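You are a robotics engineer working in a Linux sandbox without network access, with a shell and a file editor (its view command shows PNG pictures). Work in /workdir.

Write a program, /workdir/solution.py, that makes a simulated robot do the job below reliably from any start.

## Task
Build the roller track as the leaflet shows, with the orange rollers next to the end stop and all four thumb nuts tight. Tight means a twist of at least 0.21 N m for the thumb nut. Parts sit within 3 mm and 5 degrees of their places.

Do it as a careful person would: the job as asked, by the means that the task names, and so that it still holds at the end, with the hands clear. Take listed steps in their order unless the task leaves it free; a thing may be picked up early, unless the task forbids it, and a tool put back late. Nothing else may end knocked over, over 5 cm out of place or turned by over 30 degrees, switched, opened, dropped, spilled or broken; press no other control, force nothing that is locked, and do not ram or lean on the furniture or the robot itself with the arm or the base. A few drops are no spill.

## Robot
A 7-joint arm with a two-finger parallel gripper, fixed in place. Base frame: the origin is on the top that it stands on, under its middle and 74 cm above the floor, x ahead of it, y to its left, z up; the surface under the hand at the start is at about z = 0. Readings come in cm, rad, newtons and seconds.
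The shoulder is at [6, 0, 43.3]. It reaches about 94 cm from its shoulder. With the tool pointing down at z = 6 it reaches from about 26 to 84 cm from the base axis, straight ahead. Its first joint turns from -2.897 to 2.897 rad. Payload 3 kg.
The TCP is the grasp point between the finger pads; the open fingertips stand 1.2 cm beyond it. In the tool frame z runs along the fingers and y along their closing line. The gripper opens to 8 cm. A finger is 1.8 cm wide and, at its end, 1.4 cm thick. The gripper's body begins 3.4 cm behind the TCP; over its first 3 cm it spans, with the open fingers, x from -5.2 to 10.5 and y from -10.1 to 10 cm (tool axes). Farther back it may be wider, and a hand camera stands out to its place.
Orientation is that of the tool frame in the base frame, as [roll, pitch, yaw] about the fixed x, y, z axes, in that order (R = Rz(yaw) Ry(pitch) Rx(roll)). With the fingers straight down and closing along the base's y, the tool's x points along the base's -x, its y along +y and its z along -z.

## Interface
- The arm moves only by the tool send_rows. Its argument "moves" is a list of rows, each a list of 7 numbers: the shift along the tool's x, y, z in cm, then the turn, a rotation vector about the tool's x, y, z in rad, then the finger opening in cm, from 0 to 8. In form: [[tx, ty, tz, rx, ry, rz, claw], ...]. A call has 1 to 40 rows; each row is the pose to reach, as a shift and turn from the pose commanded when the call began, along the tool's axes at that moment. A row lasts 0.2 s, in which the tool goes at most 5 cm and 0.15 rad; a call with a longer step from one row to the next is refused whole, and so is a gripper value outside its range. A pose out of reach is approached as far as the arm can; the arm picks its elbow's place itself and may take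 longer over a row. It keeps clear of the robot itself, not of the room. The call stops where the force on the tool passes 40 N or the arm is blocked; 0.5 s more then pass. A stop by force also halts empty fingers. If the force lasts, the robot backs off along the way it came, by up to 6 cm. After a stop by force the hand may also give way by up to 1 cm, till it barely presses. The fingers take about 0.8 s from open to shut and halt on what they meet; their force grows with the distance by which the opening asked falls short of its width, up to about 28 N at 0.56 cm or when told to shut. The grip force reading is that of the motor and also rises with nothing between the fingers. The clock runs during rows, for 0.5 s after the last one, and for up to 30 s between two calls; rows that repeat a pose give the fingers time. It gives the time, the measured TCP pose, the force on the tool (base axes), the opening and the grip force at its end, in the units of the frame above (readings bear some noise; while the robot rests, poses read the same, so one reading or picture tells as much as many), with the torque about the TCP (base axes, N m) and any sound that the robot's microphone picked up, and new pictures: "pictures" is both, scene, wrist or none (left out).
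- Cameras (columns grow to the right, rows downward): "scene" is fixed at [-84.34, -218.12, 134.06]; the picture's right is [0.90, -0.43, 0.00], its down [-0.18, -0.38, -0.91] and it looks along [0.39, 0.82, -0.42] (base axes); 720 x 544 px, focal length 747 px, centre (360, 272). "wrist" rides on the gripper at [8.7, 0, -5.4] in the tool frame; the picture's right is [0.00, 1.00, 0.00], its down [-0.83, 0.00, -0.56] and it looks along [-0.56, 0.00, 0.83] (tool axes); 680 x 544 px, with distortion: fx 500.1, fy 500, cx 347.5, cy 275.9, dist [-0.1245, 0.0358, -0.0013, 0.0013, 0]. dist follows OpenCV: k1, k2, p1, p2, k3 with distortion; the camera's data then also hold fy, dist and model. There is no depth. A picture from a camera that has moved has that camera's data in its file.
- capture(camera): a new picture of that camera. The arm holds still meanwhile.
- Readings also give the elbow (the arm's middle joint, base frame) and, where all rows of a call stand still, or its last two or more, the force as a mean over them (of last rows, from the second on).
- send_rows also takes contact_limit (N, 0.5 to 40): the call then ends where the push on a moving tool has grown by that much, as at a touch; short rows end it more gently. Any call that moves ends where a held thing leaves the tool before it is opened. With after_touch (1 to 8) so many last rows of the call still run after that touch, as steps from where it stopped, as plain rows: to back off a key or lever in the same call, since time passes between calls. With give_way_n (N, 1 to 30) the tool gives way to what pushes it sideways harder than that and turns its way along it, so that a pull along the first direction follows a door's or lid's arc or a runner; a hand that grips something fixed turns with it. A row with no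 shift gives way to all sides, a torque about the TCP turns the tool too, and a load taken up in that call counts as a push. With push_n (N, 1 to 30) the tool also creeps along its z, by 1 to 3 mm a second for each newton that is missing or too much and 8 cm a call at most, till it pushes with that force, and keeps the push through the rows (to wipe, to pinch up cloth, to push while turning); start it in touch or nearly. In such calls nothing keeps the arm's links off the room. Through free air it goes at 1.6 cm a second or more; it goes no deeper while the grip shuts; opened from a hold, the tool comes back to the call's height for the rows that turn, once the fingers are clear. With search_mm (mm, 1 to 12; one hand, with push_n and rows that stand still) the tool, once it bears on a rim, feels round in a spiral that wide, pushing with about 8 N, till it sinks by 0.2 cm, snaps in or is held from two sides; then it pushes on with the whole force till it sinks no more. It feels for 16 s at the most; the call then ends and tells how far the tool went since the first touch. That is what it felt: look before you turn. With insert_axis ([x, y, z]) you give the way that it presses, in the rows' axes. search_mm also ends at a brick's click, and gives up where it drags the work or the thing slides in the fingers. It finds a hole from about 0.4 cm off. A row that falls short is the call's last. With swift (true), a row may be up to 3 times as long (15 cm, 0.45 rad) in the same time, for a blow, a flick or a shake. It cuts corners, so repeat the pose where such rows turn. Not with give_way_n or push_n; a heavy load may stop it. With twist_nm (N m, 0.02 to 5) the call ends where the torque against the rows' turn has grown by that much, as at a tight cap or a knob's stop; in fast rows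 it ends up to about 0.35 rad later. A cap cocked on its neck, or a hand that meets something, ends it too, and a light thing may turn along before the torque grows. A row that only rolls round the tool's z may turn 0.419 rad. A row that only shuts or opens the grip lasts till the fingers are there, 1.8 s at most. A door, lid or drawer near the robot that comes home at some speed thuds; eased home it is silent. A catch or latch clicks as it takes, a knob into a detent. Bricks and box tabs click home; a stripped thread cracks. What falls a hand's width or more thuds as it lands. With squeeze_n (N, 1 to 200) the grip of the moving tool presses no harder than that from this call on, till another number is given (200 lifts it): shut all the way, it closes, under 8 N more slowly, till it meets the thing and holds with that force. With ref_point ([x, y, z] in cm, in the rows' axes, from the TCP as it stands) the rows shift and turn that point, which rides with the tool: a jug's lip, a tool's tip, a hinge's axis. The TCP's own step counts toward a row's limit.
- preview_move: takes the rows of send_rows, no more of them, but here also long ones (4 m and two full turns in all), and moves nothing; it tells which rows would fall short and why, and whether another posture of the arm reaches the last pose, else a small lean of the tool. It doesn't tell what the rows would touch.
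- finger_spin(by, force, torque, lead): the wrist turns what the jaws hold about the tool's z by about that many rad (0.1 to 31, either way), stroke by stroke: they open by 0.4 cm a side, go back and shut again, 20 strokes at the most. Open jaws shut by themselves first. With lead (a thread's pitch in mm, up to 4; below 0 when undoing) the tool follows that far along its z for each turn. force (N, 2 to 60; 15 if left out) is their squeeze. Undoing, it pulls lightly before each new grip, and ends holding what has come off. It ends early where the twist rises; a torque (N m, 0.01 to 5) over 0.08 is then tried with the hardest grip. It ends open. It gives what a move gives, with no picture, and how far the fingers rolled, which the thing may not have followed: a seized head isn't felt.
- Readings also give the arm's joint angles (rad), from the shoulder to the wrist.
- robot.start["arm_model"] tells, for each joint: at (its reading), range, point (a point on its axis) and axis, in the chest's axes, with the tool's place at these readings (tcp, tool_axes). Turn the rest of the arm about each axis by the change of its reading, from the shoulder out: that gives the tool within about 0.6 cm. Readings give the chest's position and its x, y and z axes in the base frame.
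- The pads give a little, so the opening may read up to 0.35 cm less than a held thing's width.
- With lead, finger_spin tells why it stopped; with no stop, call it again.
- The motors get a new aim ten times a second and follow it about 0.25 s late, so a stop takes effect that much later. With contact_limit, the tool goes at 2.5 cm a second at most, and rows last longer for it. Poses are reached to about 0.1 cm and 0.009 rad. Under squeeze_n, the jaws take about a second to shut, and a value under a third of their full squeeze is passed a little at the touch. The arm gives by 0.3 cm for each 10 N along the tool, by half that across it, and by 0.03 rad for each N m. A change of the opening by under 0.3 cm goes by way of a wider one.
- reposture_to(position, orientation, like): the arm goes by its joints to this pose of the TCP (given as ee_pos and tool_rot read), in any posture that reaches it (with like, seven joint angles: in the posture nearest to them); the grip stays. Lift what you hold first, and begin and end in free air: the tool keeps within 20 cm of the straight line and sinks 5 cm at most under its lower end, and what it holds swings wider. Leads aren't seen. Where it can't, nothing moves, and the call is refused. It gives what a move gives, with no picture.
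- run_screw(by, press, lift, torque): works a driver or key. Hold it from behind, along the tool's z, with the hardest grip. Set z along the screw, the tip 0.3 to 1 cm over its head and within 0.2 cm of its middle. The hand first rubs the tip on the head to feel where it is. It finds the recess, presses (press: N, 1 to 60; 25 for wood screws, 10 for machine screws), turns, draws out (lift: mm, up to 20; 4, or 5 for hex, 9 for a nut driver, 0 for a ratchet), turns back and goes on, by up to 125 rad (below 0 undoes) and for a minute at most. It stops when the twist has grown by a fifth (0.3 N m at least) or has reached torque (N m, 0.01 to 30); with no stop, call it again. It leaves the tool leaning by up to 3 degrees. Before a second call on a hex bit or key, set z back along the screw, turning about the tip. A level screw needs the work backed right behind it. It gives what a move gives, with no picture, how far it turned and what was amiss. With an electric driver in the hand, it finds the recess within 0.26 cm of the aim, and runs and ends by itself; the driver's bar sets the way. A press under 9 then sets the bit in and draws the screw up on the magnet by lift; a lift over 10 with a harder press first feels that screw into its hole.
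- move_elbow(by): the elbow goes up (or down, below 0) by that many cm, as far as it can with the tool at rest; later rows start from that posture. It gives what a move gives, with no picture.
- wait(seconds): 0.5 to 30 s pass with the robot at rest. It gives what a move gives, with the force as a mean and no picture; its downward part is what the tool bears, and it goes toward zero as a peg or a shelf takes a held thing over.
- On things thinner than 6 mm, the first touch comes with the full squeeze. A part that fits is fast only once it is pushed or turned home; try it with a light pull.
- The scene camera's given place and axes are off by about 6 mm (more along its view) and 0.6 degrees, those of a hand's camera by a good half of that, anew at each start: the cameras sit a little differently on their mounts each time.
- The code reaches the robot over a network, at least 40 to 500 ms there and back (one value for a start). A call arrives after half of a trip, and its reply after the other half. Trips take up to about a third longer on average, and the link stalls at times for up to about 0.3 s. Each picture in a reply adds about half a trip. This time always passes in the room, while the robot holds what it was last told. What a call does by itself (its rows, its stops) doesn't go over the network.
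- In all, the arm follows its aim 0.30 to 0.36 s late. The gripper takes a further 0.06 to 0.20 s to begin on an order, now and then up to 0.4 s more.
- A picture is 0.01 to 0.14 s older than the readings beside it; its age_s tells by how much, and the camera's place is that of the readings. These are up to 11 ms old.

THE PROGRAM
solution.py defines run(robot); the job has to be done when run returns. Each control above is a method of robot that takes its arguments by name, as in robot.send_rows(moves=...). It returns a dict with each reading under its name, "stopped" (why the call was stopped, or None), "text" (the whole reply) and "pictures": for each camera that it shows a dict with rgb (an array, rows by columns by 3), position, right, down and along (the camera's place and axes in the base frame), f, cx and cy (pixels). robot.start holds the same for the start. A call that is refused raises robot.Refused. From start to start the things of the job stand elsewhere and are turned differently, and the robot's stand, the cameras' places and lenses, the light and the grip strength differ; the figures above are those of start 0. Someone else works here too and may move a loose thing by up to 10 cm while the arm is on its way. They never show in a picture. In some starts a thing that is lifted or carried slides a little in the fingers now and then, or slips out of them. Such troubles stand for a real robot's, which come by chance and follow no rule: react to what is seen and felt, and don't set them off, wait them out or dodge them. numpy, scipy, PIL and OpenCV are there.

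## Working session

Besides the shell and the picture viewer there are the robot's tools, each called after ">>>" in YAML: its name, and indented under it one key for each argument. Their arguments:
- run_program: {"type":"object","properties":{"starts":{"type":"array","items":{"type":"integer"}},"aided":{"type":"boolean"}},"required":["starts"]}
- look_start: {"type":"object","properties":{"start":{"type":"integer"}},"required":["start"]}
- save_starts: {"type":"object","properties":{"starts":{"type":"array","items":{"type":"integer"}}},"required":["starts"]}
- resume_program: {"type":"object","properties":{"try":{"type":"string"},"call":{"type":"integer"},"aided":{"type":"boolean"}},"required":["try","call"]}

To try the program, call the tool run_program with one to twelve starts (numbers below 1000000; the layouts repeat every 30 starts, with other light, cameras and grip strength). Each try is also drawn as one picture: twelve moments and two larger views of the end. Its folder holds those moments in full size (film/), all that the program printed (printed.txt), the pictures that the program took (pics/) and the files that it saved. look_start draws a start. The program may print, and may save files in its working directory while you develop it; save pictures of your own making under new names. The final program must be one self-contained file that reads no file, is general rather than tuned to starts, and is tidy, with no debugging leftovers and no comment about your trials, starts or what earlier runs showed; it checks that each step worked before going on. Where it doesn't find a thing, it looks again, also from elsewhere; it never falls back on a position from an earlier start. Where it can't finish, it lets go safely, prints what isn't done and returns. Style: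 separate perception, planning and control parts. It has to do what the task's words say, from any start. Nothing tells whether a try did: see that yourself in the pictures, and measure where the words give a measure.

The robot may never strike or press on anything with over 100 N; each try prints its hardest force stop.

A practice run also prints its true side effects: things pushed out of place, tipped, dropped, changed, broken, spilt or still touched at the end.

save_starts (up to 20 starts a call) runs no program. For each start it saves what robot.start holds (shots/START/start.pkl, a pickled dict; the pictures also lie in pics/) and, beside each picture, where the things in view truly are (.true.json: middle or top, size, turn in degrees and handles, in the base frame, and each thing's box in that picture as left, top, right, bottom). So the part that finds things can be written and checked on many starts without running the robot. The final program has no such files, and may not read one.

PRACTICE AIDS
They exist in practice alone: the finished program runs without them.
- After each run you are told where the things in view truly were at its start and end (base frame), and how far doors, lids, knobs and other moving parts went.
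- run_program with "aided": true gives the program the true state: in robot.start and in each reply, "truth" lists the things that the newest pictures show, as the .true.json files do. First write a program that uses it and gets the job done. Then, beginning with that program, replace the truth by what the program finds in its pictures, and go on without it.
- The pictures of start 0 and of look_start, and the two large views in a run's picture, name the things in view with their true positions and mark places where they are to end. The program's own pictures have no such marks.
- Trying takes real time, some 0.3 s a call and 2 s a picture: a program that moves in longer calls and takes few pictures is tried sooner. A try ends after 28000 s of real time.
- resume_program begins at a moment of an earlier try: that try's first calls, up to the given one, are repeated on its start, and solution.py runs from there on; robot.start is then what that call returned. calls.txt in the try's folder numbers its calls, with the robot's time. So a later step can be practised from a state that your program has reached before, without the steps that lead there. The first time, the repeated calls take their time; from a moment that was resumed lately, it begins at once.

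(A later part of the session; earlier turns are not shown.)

```bash
cd /workdir && cat dev/wrap.py dev/mk.sh dev/tr.sh dev/ed.py dev/replay.py dev/plantest.py; cat /tmp/t3.py /tmp/t7.py
```

```text
# ---- development wrapper (not part of the final program) ----
import pickle, traceback, time as _time
_LOG = []; _run = run; _OUT = open('trace.txt', 'w'); _J = {}
def _say(*a):
    arm = _J['job'].arm
    _OUT.write('[%4.0f c%d] ' % (arm.state['t'], _J['calls']) + ' '.join(str(x) for x in a) + '\n'); _OUT.flush()
def _r(v, n=2): return np.round(np.asarray(v, float), n).tolist()
def _ser(t): return None if t is None else (t.kind.name, t.pose.copy(), t.support)
def _snap(tag, **kw):
    j = _J['job']; b = j.bench; c = b.calibration
    _LOG.append(dict(tag=tag, t=j.arm.state['t'], call=_J['calls'], pics=_J['pics'], cal=(c.base.copy(), c.camera.copy(), c.tool_offset.copy(), c.cast.copy()),
                     loose=[_ser(t) for t in b.loose], built={s.name: _ser(t) for s, t in b.built.items()}, leaflet=_ser(b.leaflet), fixtures=list(b.fixtures), ends=b.ends,
                     joints=j.arm.joints, aim=j.arm.aim, pose=j.arm.pose, held=j.hands.held, **kw))
class _Spy:
    def __init__(s, robot): s._r = robot; s.start = robot.start; s.Refused = robot.Refused
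    def __getattr__(s, name):
        f = getattr(s._r, name)
        def g(**kw):
            _J['calls'] += 1
            try: o = f(**kw)
            except s.Refused as e:
                _say('  REFUSED', name, str(e)[:300], _r(_J['job'].arm.joints), _r(kw.get('like', 0))); _snap('refused', kw=kw); raise
            if name == 'capture':
                _J['pics'] += 1; _J['truth'] = o.get('truth')
                arm = _J['job'].arm
                _LOG.append(dict(tag='pic', n=_J['pics'], call=_J['calls'], reading=pose_of(arm.state), gap=arm.gap, truth=o.get('truth'), meta={k: v for k, v in o['pictures'][kw['camera']].items() if k != 'rgb'}))
            else:
                _LOG.append(dict(tag='call', name=name, call=_J['calls'], kw={k: (v[-1:] + [len(v)] if k == 'moves' else v) for k, v in kw.items()}, o={k: v for k, v in o.items() if k not in ('pictures', 'truth')}))
                if o['stopped'] and not any(k in kw for k in ('contact_limit', 'twist_nm', 'push_n')): _say('  STOP', name, o['stopped'])
                if 'thud' in o['text'] or 'crack' in o['text']: _say('  SOUND', o['text'][-200:])
            return o
        return g
def _true(kind, place):
    T = _J.get('truth')
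    if not T: return ''
    key = {'steel roller': 'steel', 'orange roller': 'brake', 'end stop': 'stop', 'guide bar': 'bar', 'thumb nut': 'nut', 'leaflet': 'leaflet'}[kind.name]
    c = [apply(_J['job'].arm.base, t['centre']) for t in T if key in t['name']]
    if not c: return ' (no truth)'
    return ' err %s' % _r(place - min(c, key=lambda p: np.linalg.norm(p - place)))
def _wrap(cls, name, before=None, after=None):
    f = getattr(cls, name)
    def g(self, *a, **k):
        if before: before(self, *a, **k)
        try: r = f(self, *a, **k)
        except Trouble as e:
            if not getattr(e, 'said', 0): e.said = 1; _say('  !!', name, type(e).__name__, e); _snap('trouble', what=str(e))
            raise
        if after: after(self, r, *a, **k)
        return r
    setattr(cls, name, g)
_D = lambda t: '%s %s y%.2f s%.2f' % (t.kind.name[:7], _r(t.place), heading(t.pose), t.support)
_wrap(Scout, 'survey', after=lambda s, r: (_snap('survey'), _say('survey', [_D(t) for t in s.bench.loose], 'ends', _r(s.bench.ends), 'cam', _r(step_between(np.eye(4), s.bench.calibration.camera), 3))))
_wrap(Scout, 'find_leaflet', after=lambda s, r: _say('leaflet', _D(s.bench.leaflet)))
_wrap(Scout, 'search', before=lambda s, *a: any(map(s.bench.missing, LOOKS)) and (_snap('search'), _say('search', [k.name for k in LOOKS if s.bench.missing(k)], a and _r(a[0]))))
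_wrap(Bench, 'add', after=lambda s, r, t: _say('  add', _D(t)))
_wrap(Job, '_advance', before=lambda s, seat: (_snap('advance', seat=seat.name), _say('ADVANCE', seat.name)))
_wrap(Hands, 'take', before=lambda s, t: _say(' take', _D(t.thing), 'grip', _r(step_between(t.thing.pose @ turn(x=np.pi), t.grip.pose)), t.grip.opening, '->', t.seat.name))
_wrap(Hands, 'drag', before=lambda s, d: _say(' drag', _D(d.thing), _r(d.touch[:3, 3]), _r(d.end[:3, 3] - d.touch[:3, 3])))
_wrap(Arm, 'grip', after=lambda s, r, k, *a: (k is not NUT or s.pose[2, 3] < 7 or not r) and _say('  grip', r, s.gap, s.state['finger_force'], _r(s.pose[:3, 3])))
_wrap(Arm, 'creep', after=lambda s, r, g, *a: _say('  creep', r, 'left', _r(g[-1][:3, 3] - s.pose[:3, 3]), 'F', s.state['force'], 'T', s.state['torque']))
_wrap(Arm, 'rub', after=lambda s, r, *a: _say('  rub', r, _r(s.pose[:3, 3]), 'F', s.state['force']))
_wrap(Arm, 'feel_for_hole', after=lambda s, r: _say('  hole', r, _r((s.pose @ _J['job'].hands.held)[:3, 3]), 'F', s.state['force'], s.state['stopped']))
_wrap(Arm, 'roll', after=lambda s, r, a, *b, **k: a > 0 and _say('  roll %.2f' % a, r, 'z %.2f' % s.pose[2, 3], 'tw %.2f' % s.twist, 'F', s.state['force'], 'q7 %.2f' % s.joints[6]))
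_wrap(Arm, 'swing', after=lambda s, r, g, q: np.abs(q - s.joints).max() > .2 and _say('  swing off by', _r(q - s.joints)))
_wrap(Arm, 'move', after=lambda s, r, g: distance(s.pose, g) > .4 and _say('  move off by', _r(step_between(g, s.pose))))
for _n in ('insert', 'carry', 'start_nut', 'tighten_nut', 'push_leaflet', 'bring'): _wrap(Hands, _n)
_wrap(Arm, 'settle', after=lambda s, r, g: distance(s.pose, g) > .12 and _say('  settle off by', _r(step_between(g, s.pose), 3)))
_wrap(Hands, 'carry', after=lambda s, r, seat: r is None and (_snap('trouble', what='no clear way'), _say('  !! no clear way')))
_wrap(Arm, 'travel', before=lambda s, r, *a: any(l.posture is not None for l in r.legs) and _say('  steer', ''.join('-' if l.posture is None else 's' for l in r.legs), _r(s.joints, 1), _r(r.joints, 1)))
_wrap(Hands, '_put_back', before=lambda s: _say(' PUT BACK'))
_wrap(Scout, 'inspect', after=lambda s, r: _say('INSPECT', [x.name for x in r]))
_wrap(Hands, 'let_go', before=lambda s: _say('  let go at', _r(s.part[:3, 3])))
def _confirms(self, seat, views, _f=Scout.confirms):
    _J['fits'] = []; _snap('confirm', seat=seat.name); r = _f(self, seat, views); fits = _J['fits']
    if len(views) == 1 or len(fits) > 1 or not r:
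        _say('  confirm', seat.name, r, 'p%d' % _J['pics'], [(_r(step_between(self.bench.built[seat].pose, f.pose)), round(f.support, 2)) for f in fits], _true(seat.kind, seat.pose[:3, 3]))
    return r
Scout.confirms = _confirms
_refit, _find_held = refit, find_held
def _look_again(self, thing, *a, _f=Scout.look_again):
    before = thing.pose; _snap('again', thing=_ser(thing)); r = _f(self, thing, *a)
    _say('  again', r, 'p%d' % _J['pics'], 'd', _r(step_between(before, thing.pose)[[0, 1, 2, 4, 5]], 2), 's%.2f' % _J.get('sup', 0), _true(thing.kind, thing.place)); return r
Scout.look_again = _look_again
def _best_fit(*a, _f=best_fit, **k):
    r = _f(*a, **k); _J['sup'] = r.support; _J.setdefault('fits', []).append(r); return r
best_fit = _best_fit
def _held(self, kind, held, _f=Scout.look_at_held):
    _snap('held', kind=kind.name, before=held); r = _f(self, kind, held)
    _say('  held', 'p%d' % _J['pics'], 'd', _r(step_between(held, r)[[0, 1, 2, 4]], 3), _true(kind, (self.arm.pose @ r)[:3, 3])); return r
Scout.look_at_held = _held
_init = Job.__init__
def _job_init(self, robot): _J['job'] = self; _init(self, robot)
Job.__init__ = _job_init
def run(robot):
    _J.update(calls=0, pics=0); t0 = _time.time()
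    try: _run(_Spy(robot))
    except BaseException: _OUT.write(traceback.format_exc()); print(traceback.format_exc()[-400:])
    finally:
        j = _J['job']; _snap('end'); _OUT.flush()
        print('built %d, t %.0f, real %.0f, cpu %.0f' % (len(j.bench.built), j.arm.state['t'], _time.time() - t0, _time.process_time()))
        pickle.dump(dict(log=_LOG, start={k: v for k, v in robot.start.items() if k not in ('pictures',)}), open('log.pkl', 'wb'))
#!/bin/sh
cd /workdir
cat src/*.py > solution.py
[ "$1" = final ] || cat dev/wrap.py $1 >> solution.py
python -c "import ast;ast.parse(open('solution.py').read())" && python -m pyflakes solution.py 2>/dev/null | head
#!/bin/sh
# tr.sh RUN FROM_PATTERN [N]
f=$(ls -d /workdir/runs/*$1 | tail -1)/trace.txt
sed -n "/$2/,\$p" $f | sed 's/-0\.0\b/0/g; s/\b0\.0\b/0/g; s/, /,/g; s/  */ /g' | cut -c1-${4:-170} | head -${3:-60}
def sub(f,a,b,n=1):
    import glob
    f=glob.glob('/workdir/src/'+f+'*')[0] if not f.startswith(('dev','/')) else f
    s=open(f).read(); assert a in s,(f,a); open(f,'w').write(s.replace(a,b,n))
import sys; sys.path.insert(0,'/workdir/dev')
from data import *
KINDS={k.name:k for k in (STEEL_ROLLER,ORANGE_ROLLER,STOP,BAR,NUT,LEAFLET)}
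def thing(s): return None if s is None else Thing(KINDS[s[0]],s[1],s[2])
class Run:
    def __init__(s,name):
        s.dir=glob.glob('/workdir/runs/*'+name)[-1] if not name.startswith('/') else name
        s.dir=sorted(glob.glob('/workdir/runs/*'+name))[-1] if not name.startswith('/') else name
        D=pickle.load(open(s.dir+'/log.pkl','rb')); s.log=D['log']; s.start=D['start']
        s.pics={l['n']:l for l in s.log if l['tag']=='pic'}; s.snaps=[l for l in s.log if 'cal' in l]
        s.files=sorted(f for f in glob.glob(s.dir+'/pics/*wrist.png') if not os.path.basename(f).startswith('000')); s.files.sort(key=lambda f:int(os.path.basename(f).split('_')[0]))
        s.cal=Calibration(*s.snaps[-1]['cal']); s.base=s.cal.base@shift(*s.cal.tool_offset)
    def view(s,n):
        l=s.pics[n]; pic=dict(l['meta']); pic['rgb']=cv2.imread(s.files[n-1])[:,:,::-1]
        return View(pic,l['reading'],l['gap'],s.cal)
    def snap(s,n): return [x for x in s.snaps if x['pics']<n][-1]
    def bench(s,sn):
        b=Bench(s.cal,True,sn['ends'],thing(sn['leaflet']),fixtures=list(sn['fixtures']),loose=[thing(t) for t in sn['loose']]); b.seats=seats_in_order(-1)
        b.built={x:thing(sn['built'][x.name]) for x in b.seats if x.name in sn['built']}; return b
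    def planner(s,sn):
        K=Kinematics(s.start); K.base=s.base; return Planner(K,s.bench(sn),sn['joints'],sn['aim'])
    def truth(s,n,key=''):
        return [(t['name'],apply(s.base,t['centre']).round(2),t['yaw']) for t in s.pics[n]['truth'] or [] if key in t['name']]
    def calls(s,a,b):
        for l in s.log:
            if l['tag']=='call' and a<=l['call']<=b:
                o=l['o']; print(l['call'],l['name'],{k:(np.round(v[0],2).tolist(),v[1]) if k=='moves' else v for k,v in l['kw'].items() if k not in('like','position','orientation')},apply(s.base,o['ee_pos']).round(2),'F',o['force'],'T',o['torque'],'gap',o['finger_gap'],o['stopped'])
    def show(s,n,things=None,**k):
        v=s.view(n); sn=s.snap(n)
        if things is None:
            things=[thing(sn['thing'])] if sn['tag']=='again' and sn['pics']==n-1 else [Thing(KINDS[sn['kind']],v.tool@sn['before'])] if sn['tag']=='held' and sn['pics']==n-1 else []
        return draw(v,things,**k)
import sys; sys.path.insert(0,'/workdir/dev')
from data import *
L=pickle.load(open('/workdir/dev/layouts.pkl','rb'))
st=pickle.load(open('/workdir/shots/0/start.pkl','rb'))
def world(k):
    B,yaw,yf,T=L[k]; cal=Calibration(base=B); K=Kinematics(st); K.base=B
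    b=Bench(cal,True,(-60,60))
    for y,kd in zip([27.65,31.9,36.45,40.7,45.25,-28.75,-33.25,-37.55,-41.95],'sssossoss'):
        b.loose.append(Thing(STEEL_ROLLER if kd=='s' else ORANGE_ROLLER,level(0.5,y,2.35))); b.fixtures+=placed(level(.5,y,0),CRADLE)
    b.loose.append(Thing(STOP,level(-14.5,-34.05,4.35,np.pi/2))); b.fixtures+=placed(level(-14.5,-34.05,0,np.pi/2),HOLDER)
    b.leaflet=Thing(LEAFLET,level(10.0,0,0))
    for t in T:
        if 'bar' in t['name']: b.loose.append(Thing(BAR,level(*t['p'][:2],.85,t['a'])))
        if 'nut' in t['name']: b.loose.append(Thing(NUT,level(*t['p'][:2],.75)))
    return K,b
def play(k,verbose=False):
    K,b=world(k); pose=pointing_down(0,0,25,np.pi); q=K.postures(pose,K.rest)[0]; out=[]; T0=time.time()
    S=dict(q=q,pose=pose)
    P=lambda:Planner(K,b,S['q'],S['pose'])
    def mv(r,tag):
        if r is None: out.append('!'+tag); return False
        if any(l.posture is not None for l in r.legs): out.append('~'*sum(l.posture is not None for l in r.legs)+tag)
        S['q'],S['pose']=r.joints,r.legs[-1].pose; return True
    def line(corners):
        q=K.follow(S['q'],along(S['pose'],corners,2.5))
        if q is None: out.append('!line')
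        else: S['q']=q[-1]
        S['pose']=corners[-1]
    def do(t):
        mv(t.approach,'a'); line([t.grip.pose,*t.lift]); b.loose.remove(t.thing)
        held=in_hand(t.grip.pose,t.thing.pose); t.goal,r=next(((g,r) for g in P().goals(t.seat,held) for r in [P().carry(t.seat,g,held,S['q'],S['pose'])] if r),(t.seat.pose,None)); mv(r,'C')
        tool=t.goal@inverse(held); line([tool,raised(tool,3)])
        if t.seat.built_in: b.built[t.seat]=Thing(t.seat.kind,t.seat.pose)
        else: b.loose.append(Thing(t.seat.kind,t.seat.pose))
        lean=np.arccos(-t.grip.pose[2,2])
        out.append(t.seat.kind.name[0]+('' if t.seat.built_in else 'P')+('F' if abs(S['q'][4])>1.5 else '')+('(%.2f)'%lean if lean>.01 else ''))
    for n in [n for n in b.of_kind(NUT) if abs(n.place[0])<8 and abs(n.place[1])<25]:
        t=P().transfer([n],P()._parking(n))
        if t: do(t)
        else: out.append('!park')
    for seat in seats_in_order(-1):
        if seat.kind is BAR and seat.pose[0,3]>0:
            pp=P().leaflet_push(); mv(P().route(pp[0],hand(8),[pp[1]]),'L'); b.leaflet.pose=level(14,0,0)
        for a in range(4):
            things=b.of_kind(seat.kind)
            if not things: break
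            t=P().transfer(things,[seat])
            if t: do(t); break
            if seat.kind is NUT:
                t=next((t for t in (P().transfer([n],P()._parking(n)) for n in things) if t),None)
                if t: do(t); continue
            d=P()._drag(things,[seat]) if seat.kind in(BAR,NUT) else None
            if not d: out.append('FAIL '+seat.name+str([x.place.round(1) for x in things])); b.loose.remove(things[0]); break
            mv(d.approach,'d'); line([d.touch,d.end,d.end@shift(z=-4)])
            s=d.end[:3,3]-d.touch[:3,3]; out.append('D(%.0f,%.0f|s%.0f p%.1f)'%(s[0],s[1],(inverse(d.thing.pose)@d.touch)[0,3],np.arccos(-d.touch[2,2]))); d.thing.pose=shift(*s)@d.thing.pose
    print(k,' '.join(out),'%.0fs'%(time.time()-T0),flush=True)
if __name__=='__main__':
    for k in map(int,sys.argv[1:]): play(k)
import sys; sys.path.insert(0,'/workdir/dev')
import plantest, sol, signal, traceback
from plantest import *
def h(*a): raise TimeoutError
signal.signal(signal.SIGALRM,h)
for k in map(int,sys.argv[1:]):
    signal.alarm(40)
    try: play(k)
    except TimeoutError:
        tb=sys.exc_info()[2]
        while tb:
            f=tb.tb_frame
            if f.f_code.co_name=='play': print(k,'TIMEOUT',' '.join(f.f_locals['out']),f.f_locals['seat'].name,[t.place.round(1) for t in f.f_locals['things']])
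            elif f.f_code.co_name in('drag','transfer','_press'): print('   in',f.f_code.co_name,f.f_locals.get('step'))
            tb=tb.tb_next
    signal.alarm(0)
import sys; sys.path.insert(0,'/workdir/dev')
from replay import *
def closest(P,pose,solids):
    obs=P.bench.obstacles(); out=[]
    for i,s in enumerate(solids):
        d=[Space([o]).room([pose],[s])[0] for o in obs]; j=int(np.argmin(d)); out.append((round(float(d[j]),2),i,j,obs[j][0][:3,3].round(1).tolist()))
    return sorted(out)[:2]
for name in ['021_start4','021_start1','021_start13','021_start12','021_start20']:
    r=Run(name)
    for sn in [s for s in r.snaps if s['tag']=='trouble' and 'no clear way' in s['what']][:2]:
        P=r.planner(sn); seat=[s for s in P.bench.open_seats()][0]; held=sn['held']
        solids=hand(BAR.width)+placed(held,BAR.solids)
        G=list(P.goals(seat,held,None,-.15))
        print(name,seat.name,'aim',sn['aim'][:3,3].round(2),'q',sn['joints'].round(2),'goals',len(G),closest(P,sn['aim'],solids))
        for g in G:
            t0=time.time(); tool=g@inverse(held); above=raised(tool,seat.entry+.9); R=P.router(solids)
            print('    goal',tool[:3,3].round(1),'hd %.2f'%heading(tool),'route',(lambda r:r and ''.join('s' if l.posture is not None else '-' for l in r.legs))(P.carry(seat,g,held,P.joints,P.pose)),'%.1fs'%(time.time()-t0), [q.round(1).tolist() for q in P.kinematics.postures(above,P.joints)])
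```

```bash
cd /workdir && sh dev/tr.sh 022_start2 'ADVANCE end stop' 70 230; echo ------; sh dev/tr.sh 022_start13 'ADVANCE end stop' 50 230
```

```text
[ 602 c267] ADVANCE end stop in its slot
[ 602 c267] take end sto [-14.5,-33.97,4.32] y-1.57 s0.88 grip [1.5,0,-1.1,0,0,0] 2.6 -> end stop in its slot
[ 602 c267] steer -s-- [0.2,0.4,0,2.8,0.3,0,0] [-0.4,0.3,-0.3,2.8,-2.5,-0.1,0.2]
[ 615 c273] again True p72 d [0.1,0.02,-0.01,0,0] s0.92 err [0,-0.08,0.18]
[ 622 c275] creep False left [0.07,0.07,-0.08] F [0.9,0.7,-1.0] T [0.01,0.03,-0.02]
[ 624 c276] grip True 0.57 37.2 [-14.54,-35.66,5.49]
[ 629 c280] held p73 d [-0.111,-0.018,0.027,-0.008] err [0.02,0.08,0.22]
[ 629 c280] steer --s- [-0.7,0.4,-0.1,2.7,-2.4,0,0] [-0.3,0.4,0.1,2.8,-1.2,0,1.0]
[ 633 c283] REFUSED reposture_to it found no way there; nothing moved [0.02,0.34,-0.57,2.71,-2.27,-0.23,0.2] [-0.42,0.27,0.25,2.83,-1.0,0.08,0.83]
[ 633 c283] !! swing OutOfReach the arm does not reach a pose
[ 633 c283] steer -ss- [0,0.3,-0.6,2.7,-2.3,-0.2,0.2] [-0.2,0.4,0.1,2.7,-0.8,0.1,-2.5]
[ 633 c284] REFUSED reposture_to it found no way there; nothing moved [0.02,0.34,-0.57,2.71,-2.27,-0.23,0.2] [-0.44,0.28,0.28,2.81,-0.79,0.11,-2.3]
[ 633 c284] !! swing OutOfReach the arm does not reach a pose
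[ 633 c284] steer -ss- [0,0.3,-0.6,2.7,-2.3,-0.2,0.2] [-0.2,0.4,0.1,2.7,-0.8,0.1,-2.5]
[ 633 c285] REFUSED reposture_to it found no way there; nothing moved [0.02,0.34,-0.57,2.71,-2.27,-0.23,0.2] [-0.48,0.25,0.25,2.85,-0.85,0.08,-2.06]
[ 633 c285] !! swing OutOfReach the arm does not reach a pose
[ 633 c285] steer -ss- [0,0.3,-0.6,2.7,-2.3,-0.2,0.2] [-0.2,0.4,0.1,2.7,-0.8,0.1,-2.5]
[ 633 c286] REFUSED reposture_to it found no way there; nothing moved [0.02,0.34,-0.57,2.71,-2.27,-0.23,0.2] [-0.48,0.22,0.18,2.9,-0.89,0.05,-1.86]
[ 633 c286] !! swing OutOfReach the arm does not reach a pose
[ 633 c286] steer -ss- [0,0.3,-0.6,2.7,-2.3,-0.2,0.2] [-0.2,0.4,0.1,2.7,-0.8,0.1,-2.5]
[ 633 c287] REFUSED reposture_to it found no way there; nothing moved [0.02,0.34,-0.57,2.71,-2.27,-0.23,0.2] [-0.46,0.2,0.08,2.94,-0.94,0.02,-1.64]
[ 633 c287] !! swing OutOfReach the arm does not reach a pose
[ 633 c287] !! no clear way
[ 633 c287] !! bring OutOfReach the arm does not reach a pose
[ 633 c287] PUT BACK
[ 633 c287] !! no clear way
[ 644 c288] creep True left [-0.07,-0.05,-3.69] F [-2.7,-0.5,3.1] T [-0.22,0,0.2]
[ 644 c288] let go at [-10.03,-30.65,3.75]
[ 648 c290] search ['end stop'] [-10.01,-30.77,9.74]
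[ 648 c290] steer -ss- [-0.4,0.4,-0.2,2.7,-2.2,-0.1,0] [-0.2,-0.2,0,2.6,-0.1,1.3,-0.1]
[ 663 c299] add end sto [-10.04,-30.69,4.33] y-1.56 s0.99
[ 663 c299] ADVANCE end stop in its slot
[ 663 c299] !! _advance Trouble the hand cannot get at a end stop
[ 663 c299] let go at [-5.11,-21.82,26.84]
[ 669 c300] ADVANCE end stop in its slot
[ 669 c300] !! _advance Trouble the hand cannot get at a end stop
[ 669 c300] let go at [-1.71,-21.84,31.74]
[ 671 c301] ADVANCE end stop in its slot
[ 671 c301] !! _advance Trouble the hand cannot get at a end stop
[ 671 c301] let go at [1.7,-21.75,36.78]
[ 674 c302] ADVANCE end stop in its slot
[ 674 c302] !! _advance Trouble the hand cannot get at a end stop
[ 674 c302] let go at [5.04,-21.68,41.75]
[ 676 c303] ADVANCE end stop in its slot
[ 676 c303] !! _advance Trouble the hand cannot get at a end stop
[ 676 c303] let go at [8.46,-21.61,46.74]
[ 678 c304] ADVANCE end stop in its slot
[ 678 c304] !! _advance Trouble the hand cannot get at a end stop
[ 678 c304] let go at [11.84,-21.67,51.66]
[ 681 c305] ADVANCE end stop in its slot
[ 681 c305] !! _advance Trouble the hand cannot get at a end stop
[ 681 c305] let go at [15.19,-21.58,56.53]
[ 681 c306] STOP send_rows stopped in row 5: the arm was blocked (hand on something outside); the commanded pose is now the measured one
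[ 684 c306] ADVANCE end stop in its slot
[ 684 c306] !! _advance Trouble the hand cannot get at a end stop
[ 684 c306] let go at [16.43,-21.7,60.61]
[ 684 c307] STOP send_rows stopped in row 4: the arm was blocked (hand on something outside); the commanded pose is now the measured one
[ 686 c307] ADVANCE end stop in its slot
[ 686 c307] !! _advance Trouble the hand cannot get at a end stop
[ 686 c307] let go at [17.62,-21.73,62.64]
[ 686 c308] STOP send_rows stopped in row 2: the arm was blocked (hand on something outside); the commanded pose is now the measured one
[ 688 c308] ADVANCE end stop in its slot
[ 688 c308] !! _advance Trouble the hand cannot get at a end stop
[ 688 c308] let go at [16.23,-21.77,62.84]
[ 688 c309] STOP send_rows stopped in row 4: the arm was blocked (hand on something outside); the commanded pose is now the measured one
[ 691 c309] ADVANCE end stop in its slot
[ 691 c309] !! _advance Trouble the hand cannot get at a end stop
[ 691 c309] let go at [17.54,-21.75,64.83]
[ 691 c310] STOP send_rows stopped in row 2: the arm was blocked (hand on something outside); the commanded pose is now the measured one
------
[ 566 c353] ADVANCE end stop in its slot
[ 566 c353] take end sto [-14.49,-34.01,4.31] y-1.57 s0.96 grip [1.5,0,-1.1,0,0,0] 2.6 -> end stop in its slot
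[ 566 c353] steer -s- [-0.2,0.4,-0.1,2.8,-0.5,0,0.2] [-0.6,0.4,-0.4,2.5,-2.5,-0.3,0]
[ 574 c358] again True p96 d [0.04,-0.03,-0.01,0,0] s0.97 err [-0.05,-0.01,0.09]
[ 581 c362] creep False left [-0.03,-0.02,0.05] F [-0.6,0.1,0.4] T [-0.04,0,0.02]
[ 582 c363] grip True 0.56 34.1 [-14.48,-35.54,5.36]
[ 586 c367] held p97 d [0.007,-0.026,-0.004,-0.006] err [-0.02,0.03,0.09]
[ 586 c367] steer -ss- [-0.7,0.5,-0.3,2.6,-2.4,-0.2,-0.2] [-0.6,0.4,0.1,2.7,-1.1,0,0.6]
[ 588 c369] REFUSED reposture_to it found no way there; nothing moved [-0.12,0.46,-0.74,2.66,-1.95,-0.33,0.06] [-0.71,0.29,0.26,2.8,-0.94,0.09,0.48]
[ 588 c369] !! swing OutOfReach the arm does not reach a pose
[ 588 c369] steer -ss- [-0.1,0.5,-0.7,2.7,-2.0,-0.3,0.1] [-0.5,0.4,0.1,2.7,-0.8,0.1,-2.7]
[ 588 c370] REFUSED reposture_to it found no way there; nothing moved [-0.12,0.46,-0.74,2.66,-1.95,-0.33,0.06] [-0.95,0.18,0.41,2.89,-0.68,0.11,-2.15]
[ 588 c370] !! swing OutOfReach the arm does not reach a pose
[ 588 c370] steer -ss- [-0.1,0.5,-0.7,2.7,-2.0,-0.3,0.1] [-0.5,0.4,0.1,2.7,-0.8,0.1,-2.7]
[ 588 c371] REFUSED reposture_to it found no way there; nothing moved [-0.12,0.46,-0.74,2.66,-1.95,-0.33,0.06] [-0.98,0.17,0.39,2.91,-0.69,0.1,-1.96]
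[ 588 c371] !! swing OutOfReach the arm does not reach a pose
[ 588 c371] steer -ss- [-0.1,0.5,-0.7,2.7,-2.0,-0.3,0.1] [-0.5,0.4,0.1,2.7,-0.8,0.1,-2.7]
[ 588 c372] REFUSED reposture_to it found no way there; nothing moved [-0.12,0.46,-0.74,2.66,-1.95,-0.33,0.06] [-1.0,0.15,0.35,2.93,-0.7,0.08,-1.77]
[ 588 c372] !! swing OutOfReach the arm does not reach a pose
[ 588 c372] steer -sss- [-0.1,0.5,-0.7,2.7,-2.0,-0.3,0.1] [-0.5,0.4,0.1,2.7,-0.8,0.1,-2.7]
[ 590 c374] REFUSED reposture_to it found no way there; nothing moved [0.2,0.5,-0.93,2.61,-2.03,-0.45,-0.17] [-0.92,0.2,0.43,2.86,-0.67,0.13,-2.35]
[ 590 c374] !! swing OutOfReach the arm does not reach a pose
[ 590 c374] !! no clear way
[ 590 c374] !! bring OutOfReach the arm does not reach a pose
[ 590 c374] PUT BACK
[ 590 c374] steer -s- [0.2,0.5,-0.9,2.6,-2.0,-0.4,-0.2] [-0.8,0.5,-0.2,2.6,-2.4,-0.1,-3.2]
[ 596 c377] held p98 d [-0.02,0.007,-0.093,-0.009] err [0.03,0.03,0.02]
[ 606 c380] creep False left [-0.01,0.05,-0.26] F [-1.0,-2.2,5.7] T [0.2,0.06,-0.02]
[ 606 c380] let go at [-14.47,-34.09,4.25]
[ 610 c382] ADVANCE end stop in its slot
[ 610 c382] take end sto [-14.48,-34.05,4.3] y1.57 s1.00 grip [1.5,0,-1.1,0,0,0] 2.6 -> end stop in its slot
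[ 612 c385] again True p99 d [0.14,-0.03,0,0,0] s0.97 err [0.02,0.13,0.09]
[ 620 c390] creep False left [0.08,-0.03,0.18] F [-0.6,0.2,-0.1] T [0,0,0.03]
[ 622 c391] grip True 0.57 34.0 [-14.54,-32.38,5.22]
[ 625 c395] held p100 d [-0.155,0.004,-0.111,-0.012] err [-0.02,-0.06,0.05]
[ 625 c395] steer -ss- [-0.7,0.4,-0.2,2.6,-2.5,-0.1,-3.2] [-0.5,0.4,0.1,2.7,-0.8,0.1,-2.8]
[ 627 c397] REFUSED reposture_to it found no way there; nothing moved [-0.27,0.39,-0.62,2.7,-2.0,-0.25,-3.33] [-0.62,0.31,0.27,2.74,-0.67,0.14,-2.85]
[ 627 c397] !! swing OutOfReach the arm does not reach a pose
[ 627 c397] !! no clear way
[ 627 c397] !! bring OutOfReach the arm does not reach a pose
[ 627 c397] PUT BACK
[ 627 c397] !! no clear way
[ 632 c398] creep True left [-0.09,-0.01,-5.55] F [0.3,0,2.5] T [-0.06,0.02,0.03]
[ 632 c398] let go at [-12.36,-32.46,5.73]
[ 635 c400] search ['end stop'] [-12.37,-32.34,11.89]
[ 635 c400] steer -ss- [-0.3,0.4,-0.5,2.7,-2.2,-0.2,-3.1] [-0.5,-0.1,0,2.6,-0.3,1.2,-0.3]
[ 649 c409] add end sto [-10.02,-32.49,2.42] y-1.57 s0.90
[ 649 c409] ADVANCE end stop in its slot
[ 649 c409] !! _advance Trouble the hand cannot get at a end stop
[ 649 c409] let go at [-7.16,-23.33,26.97]
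```

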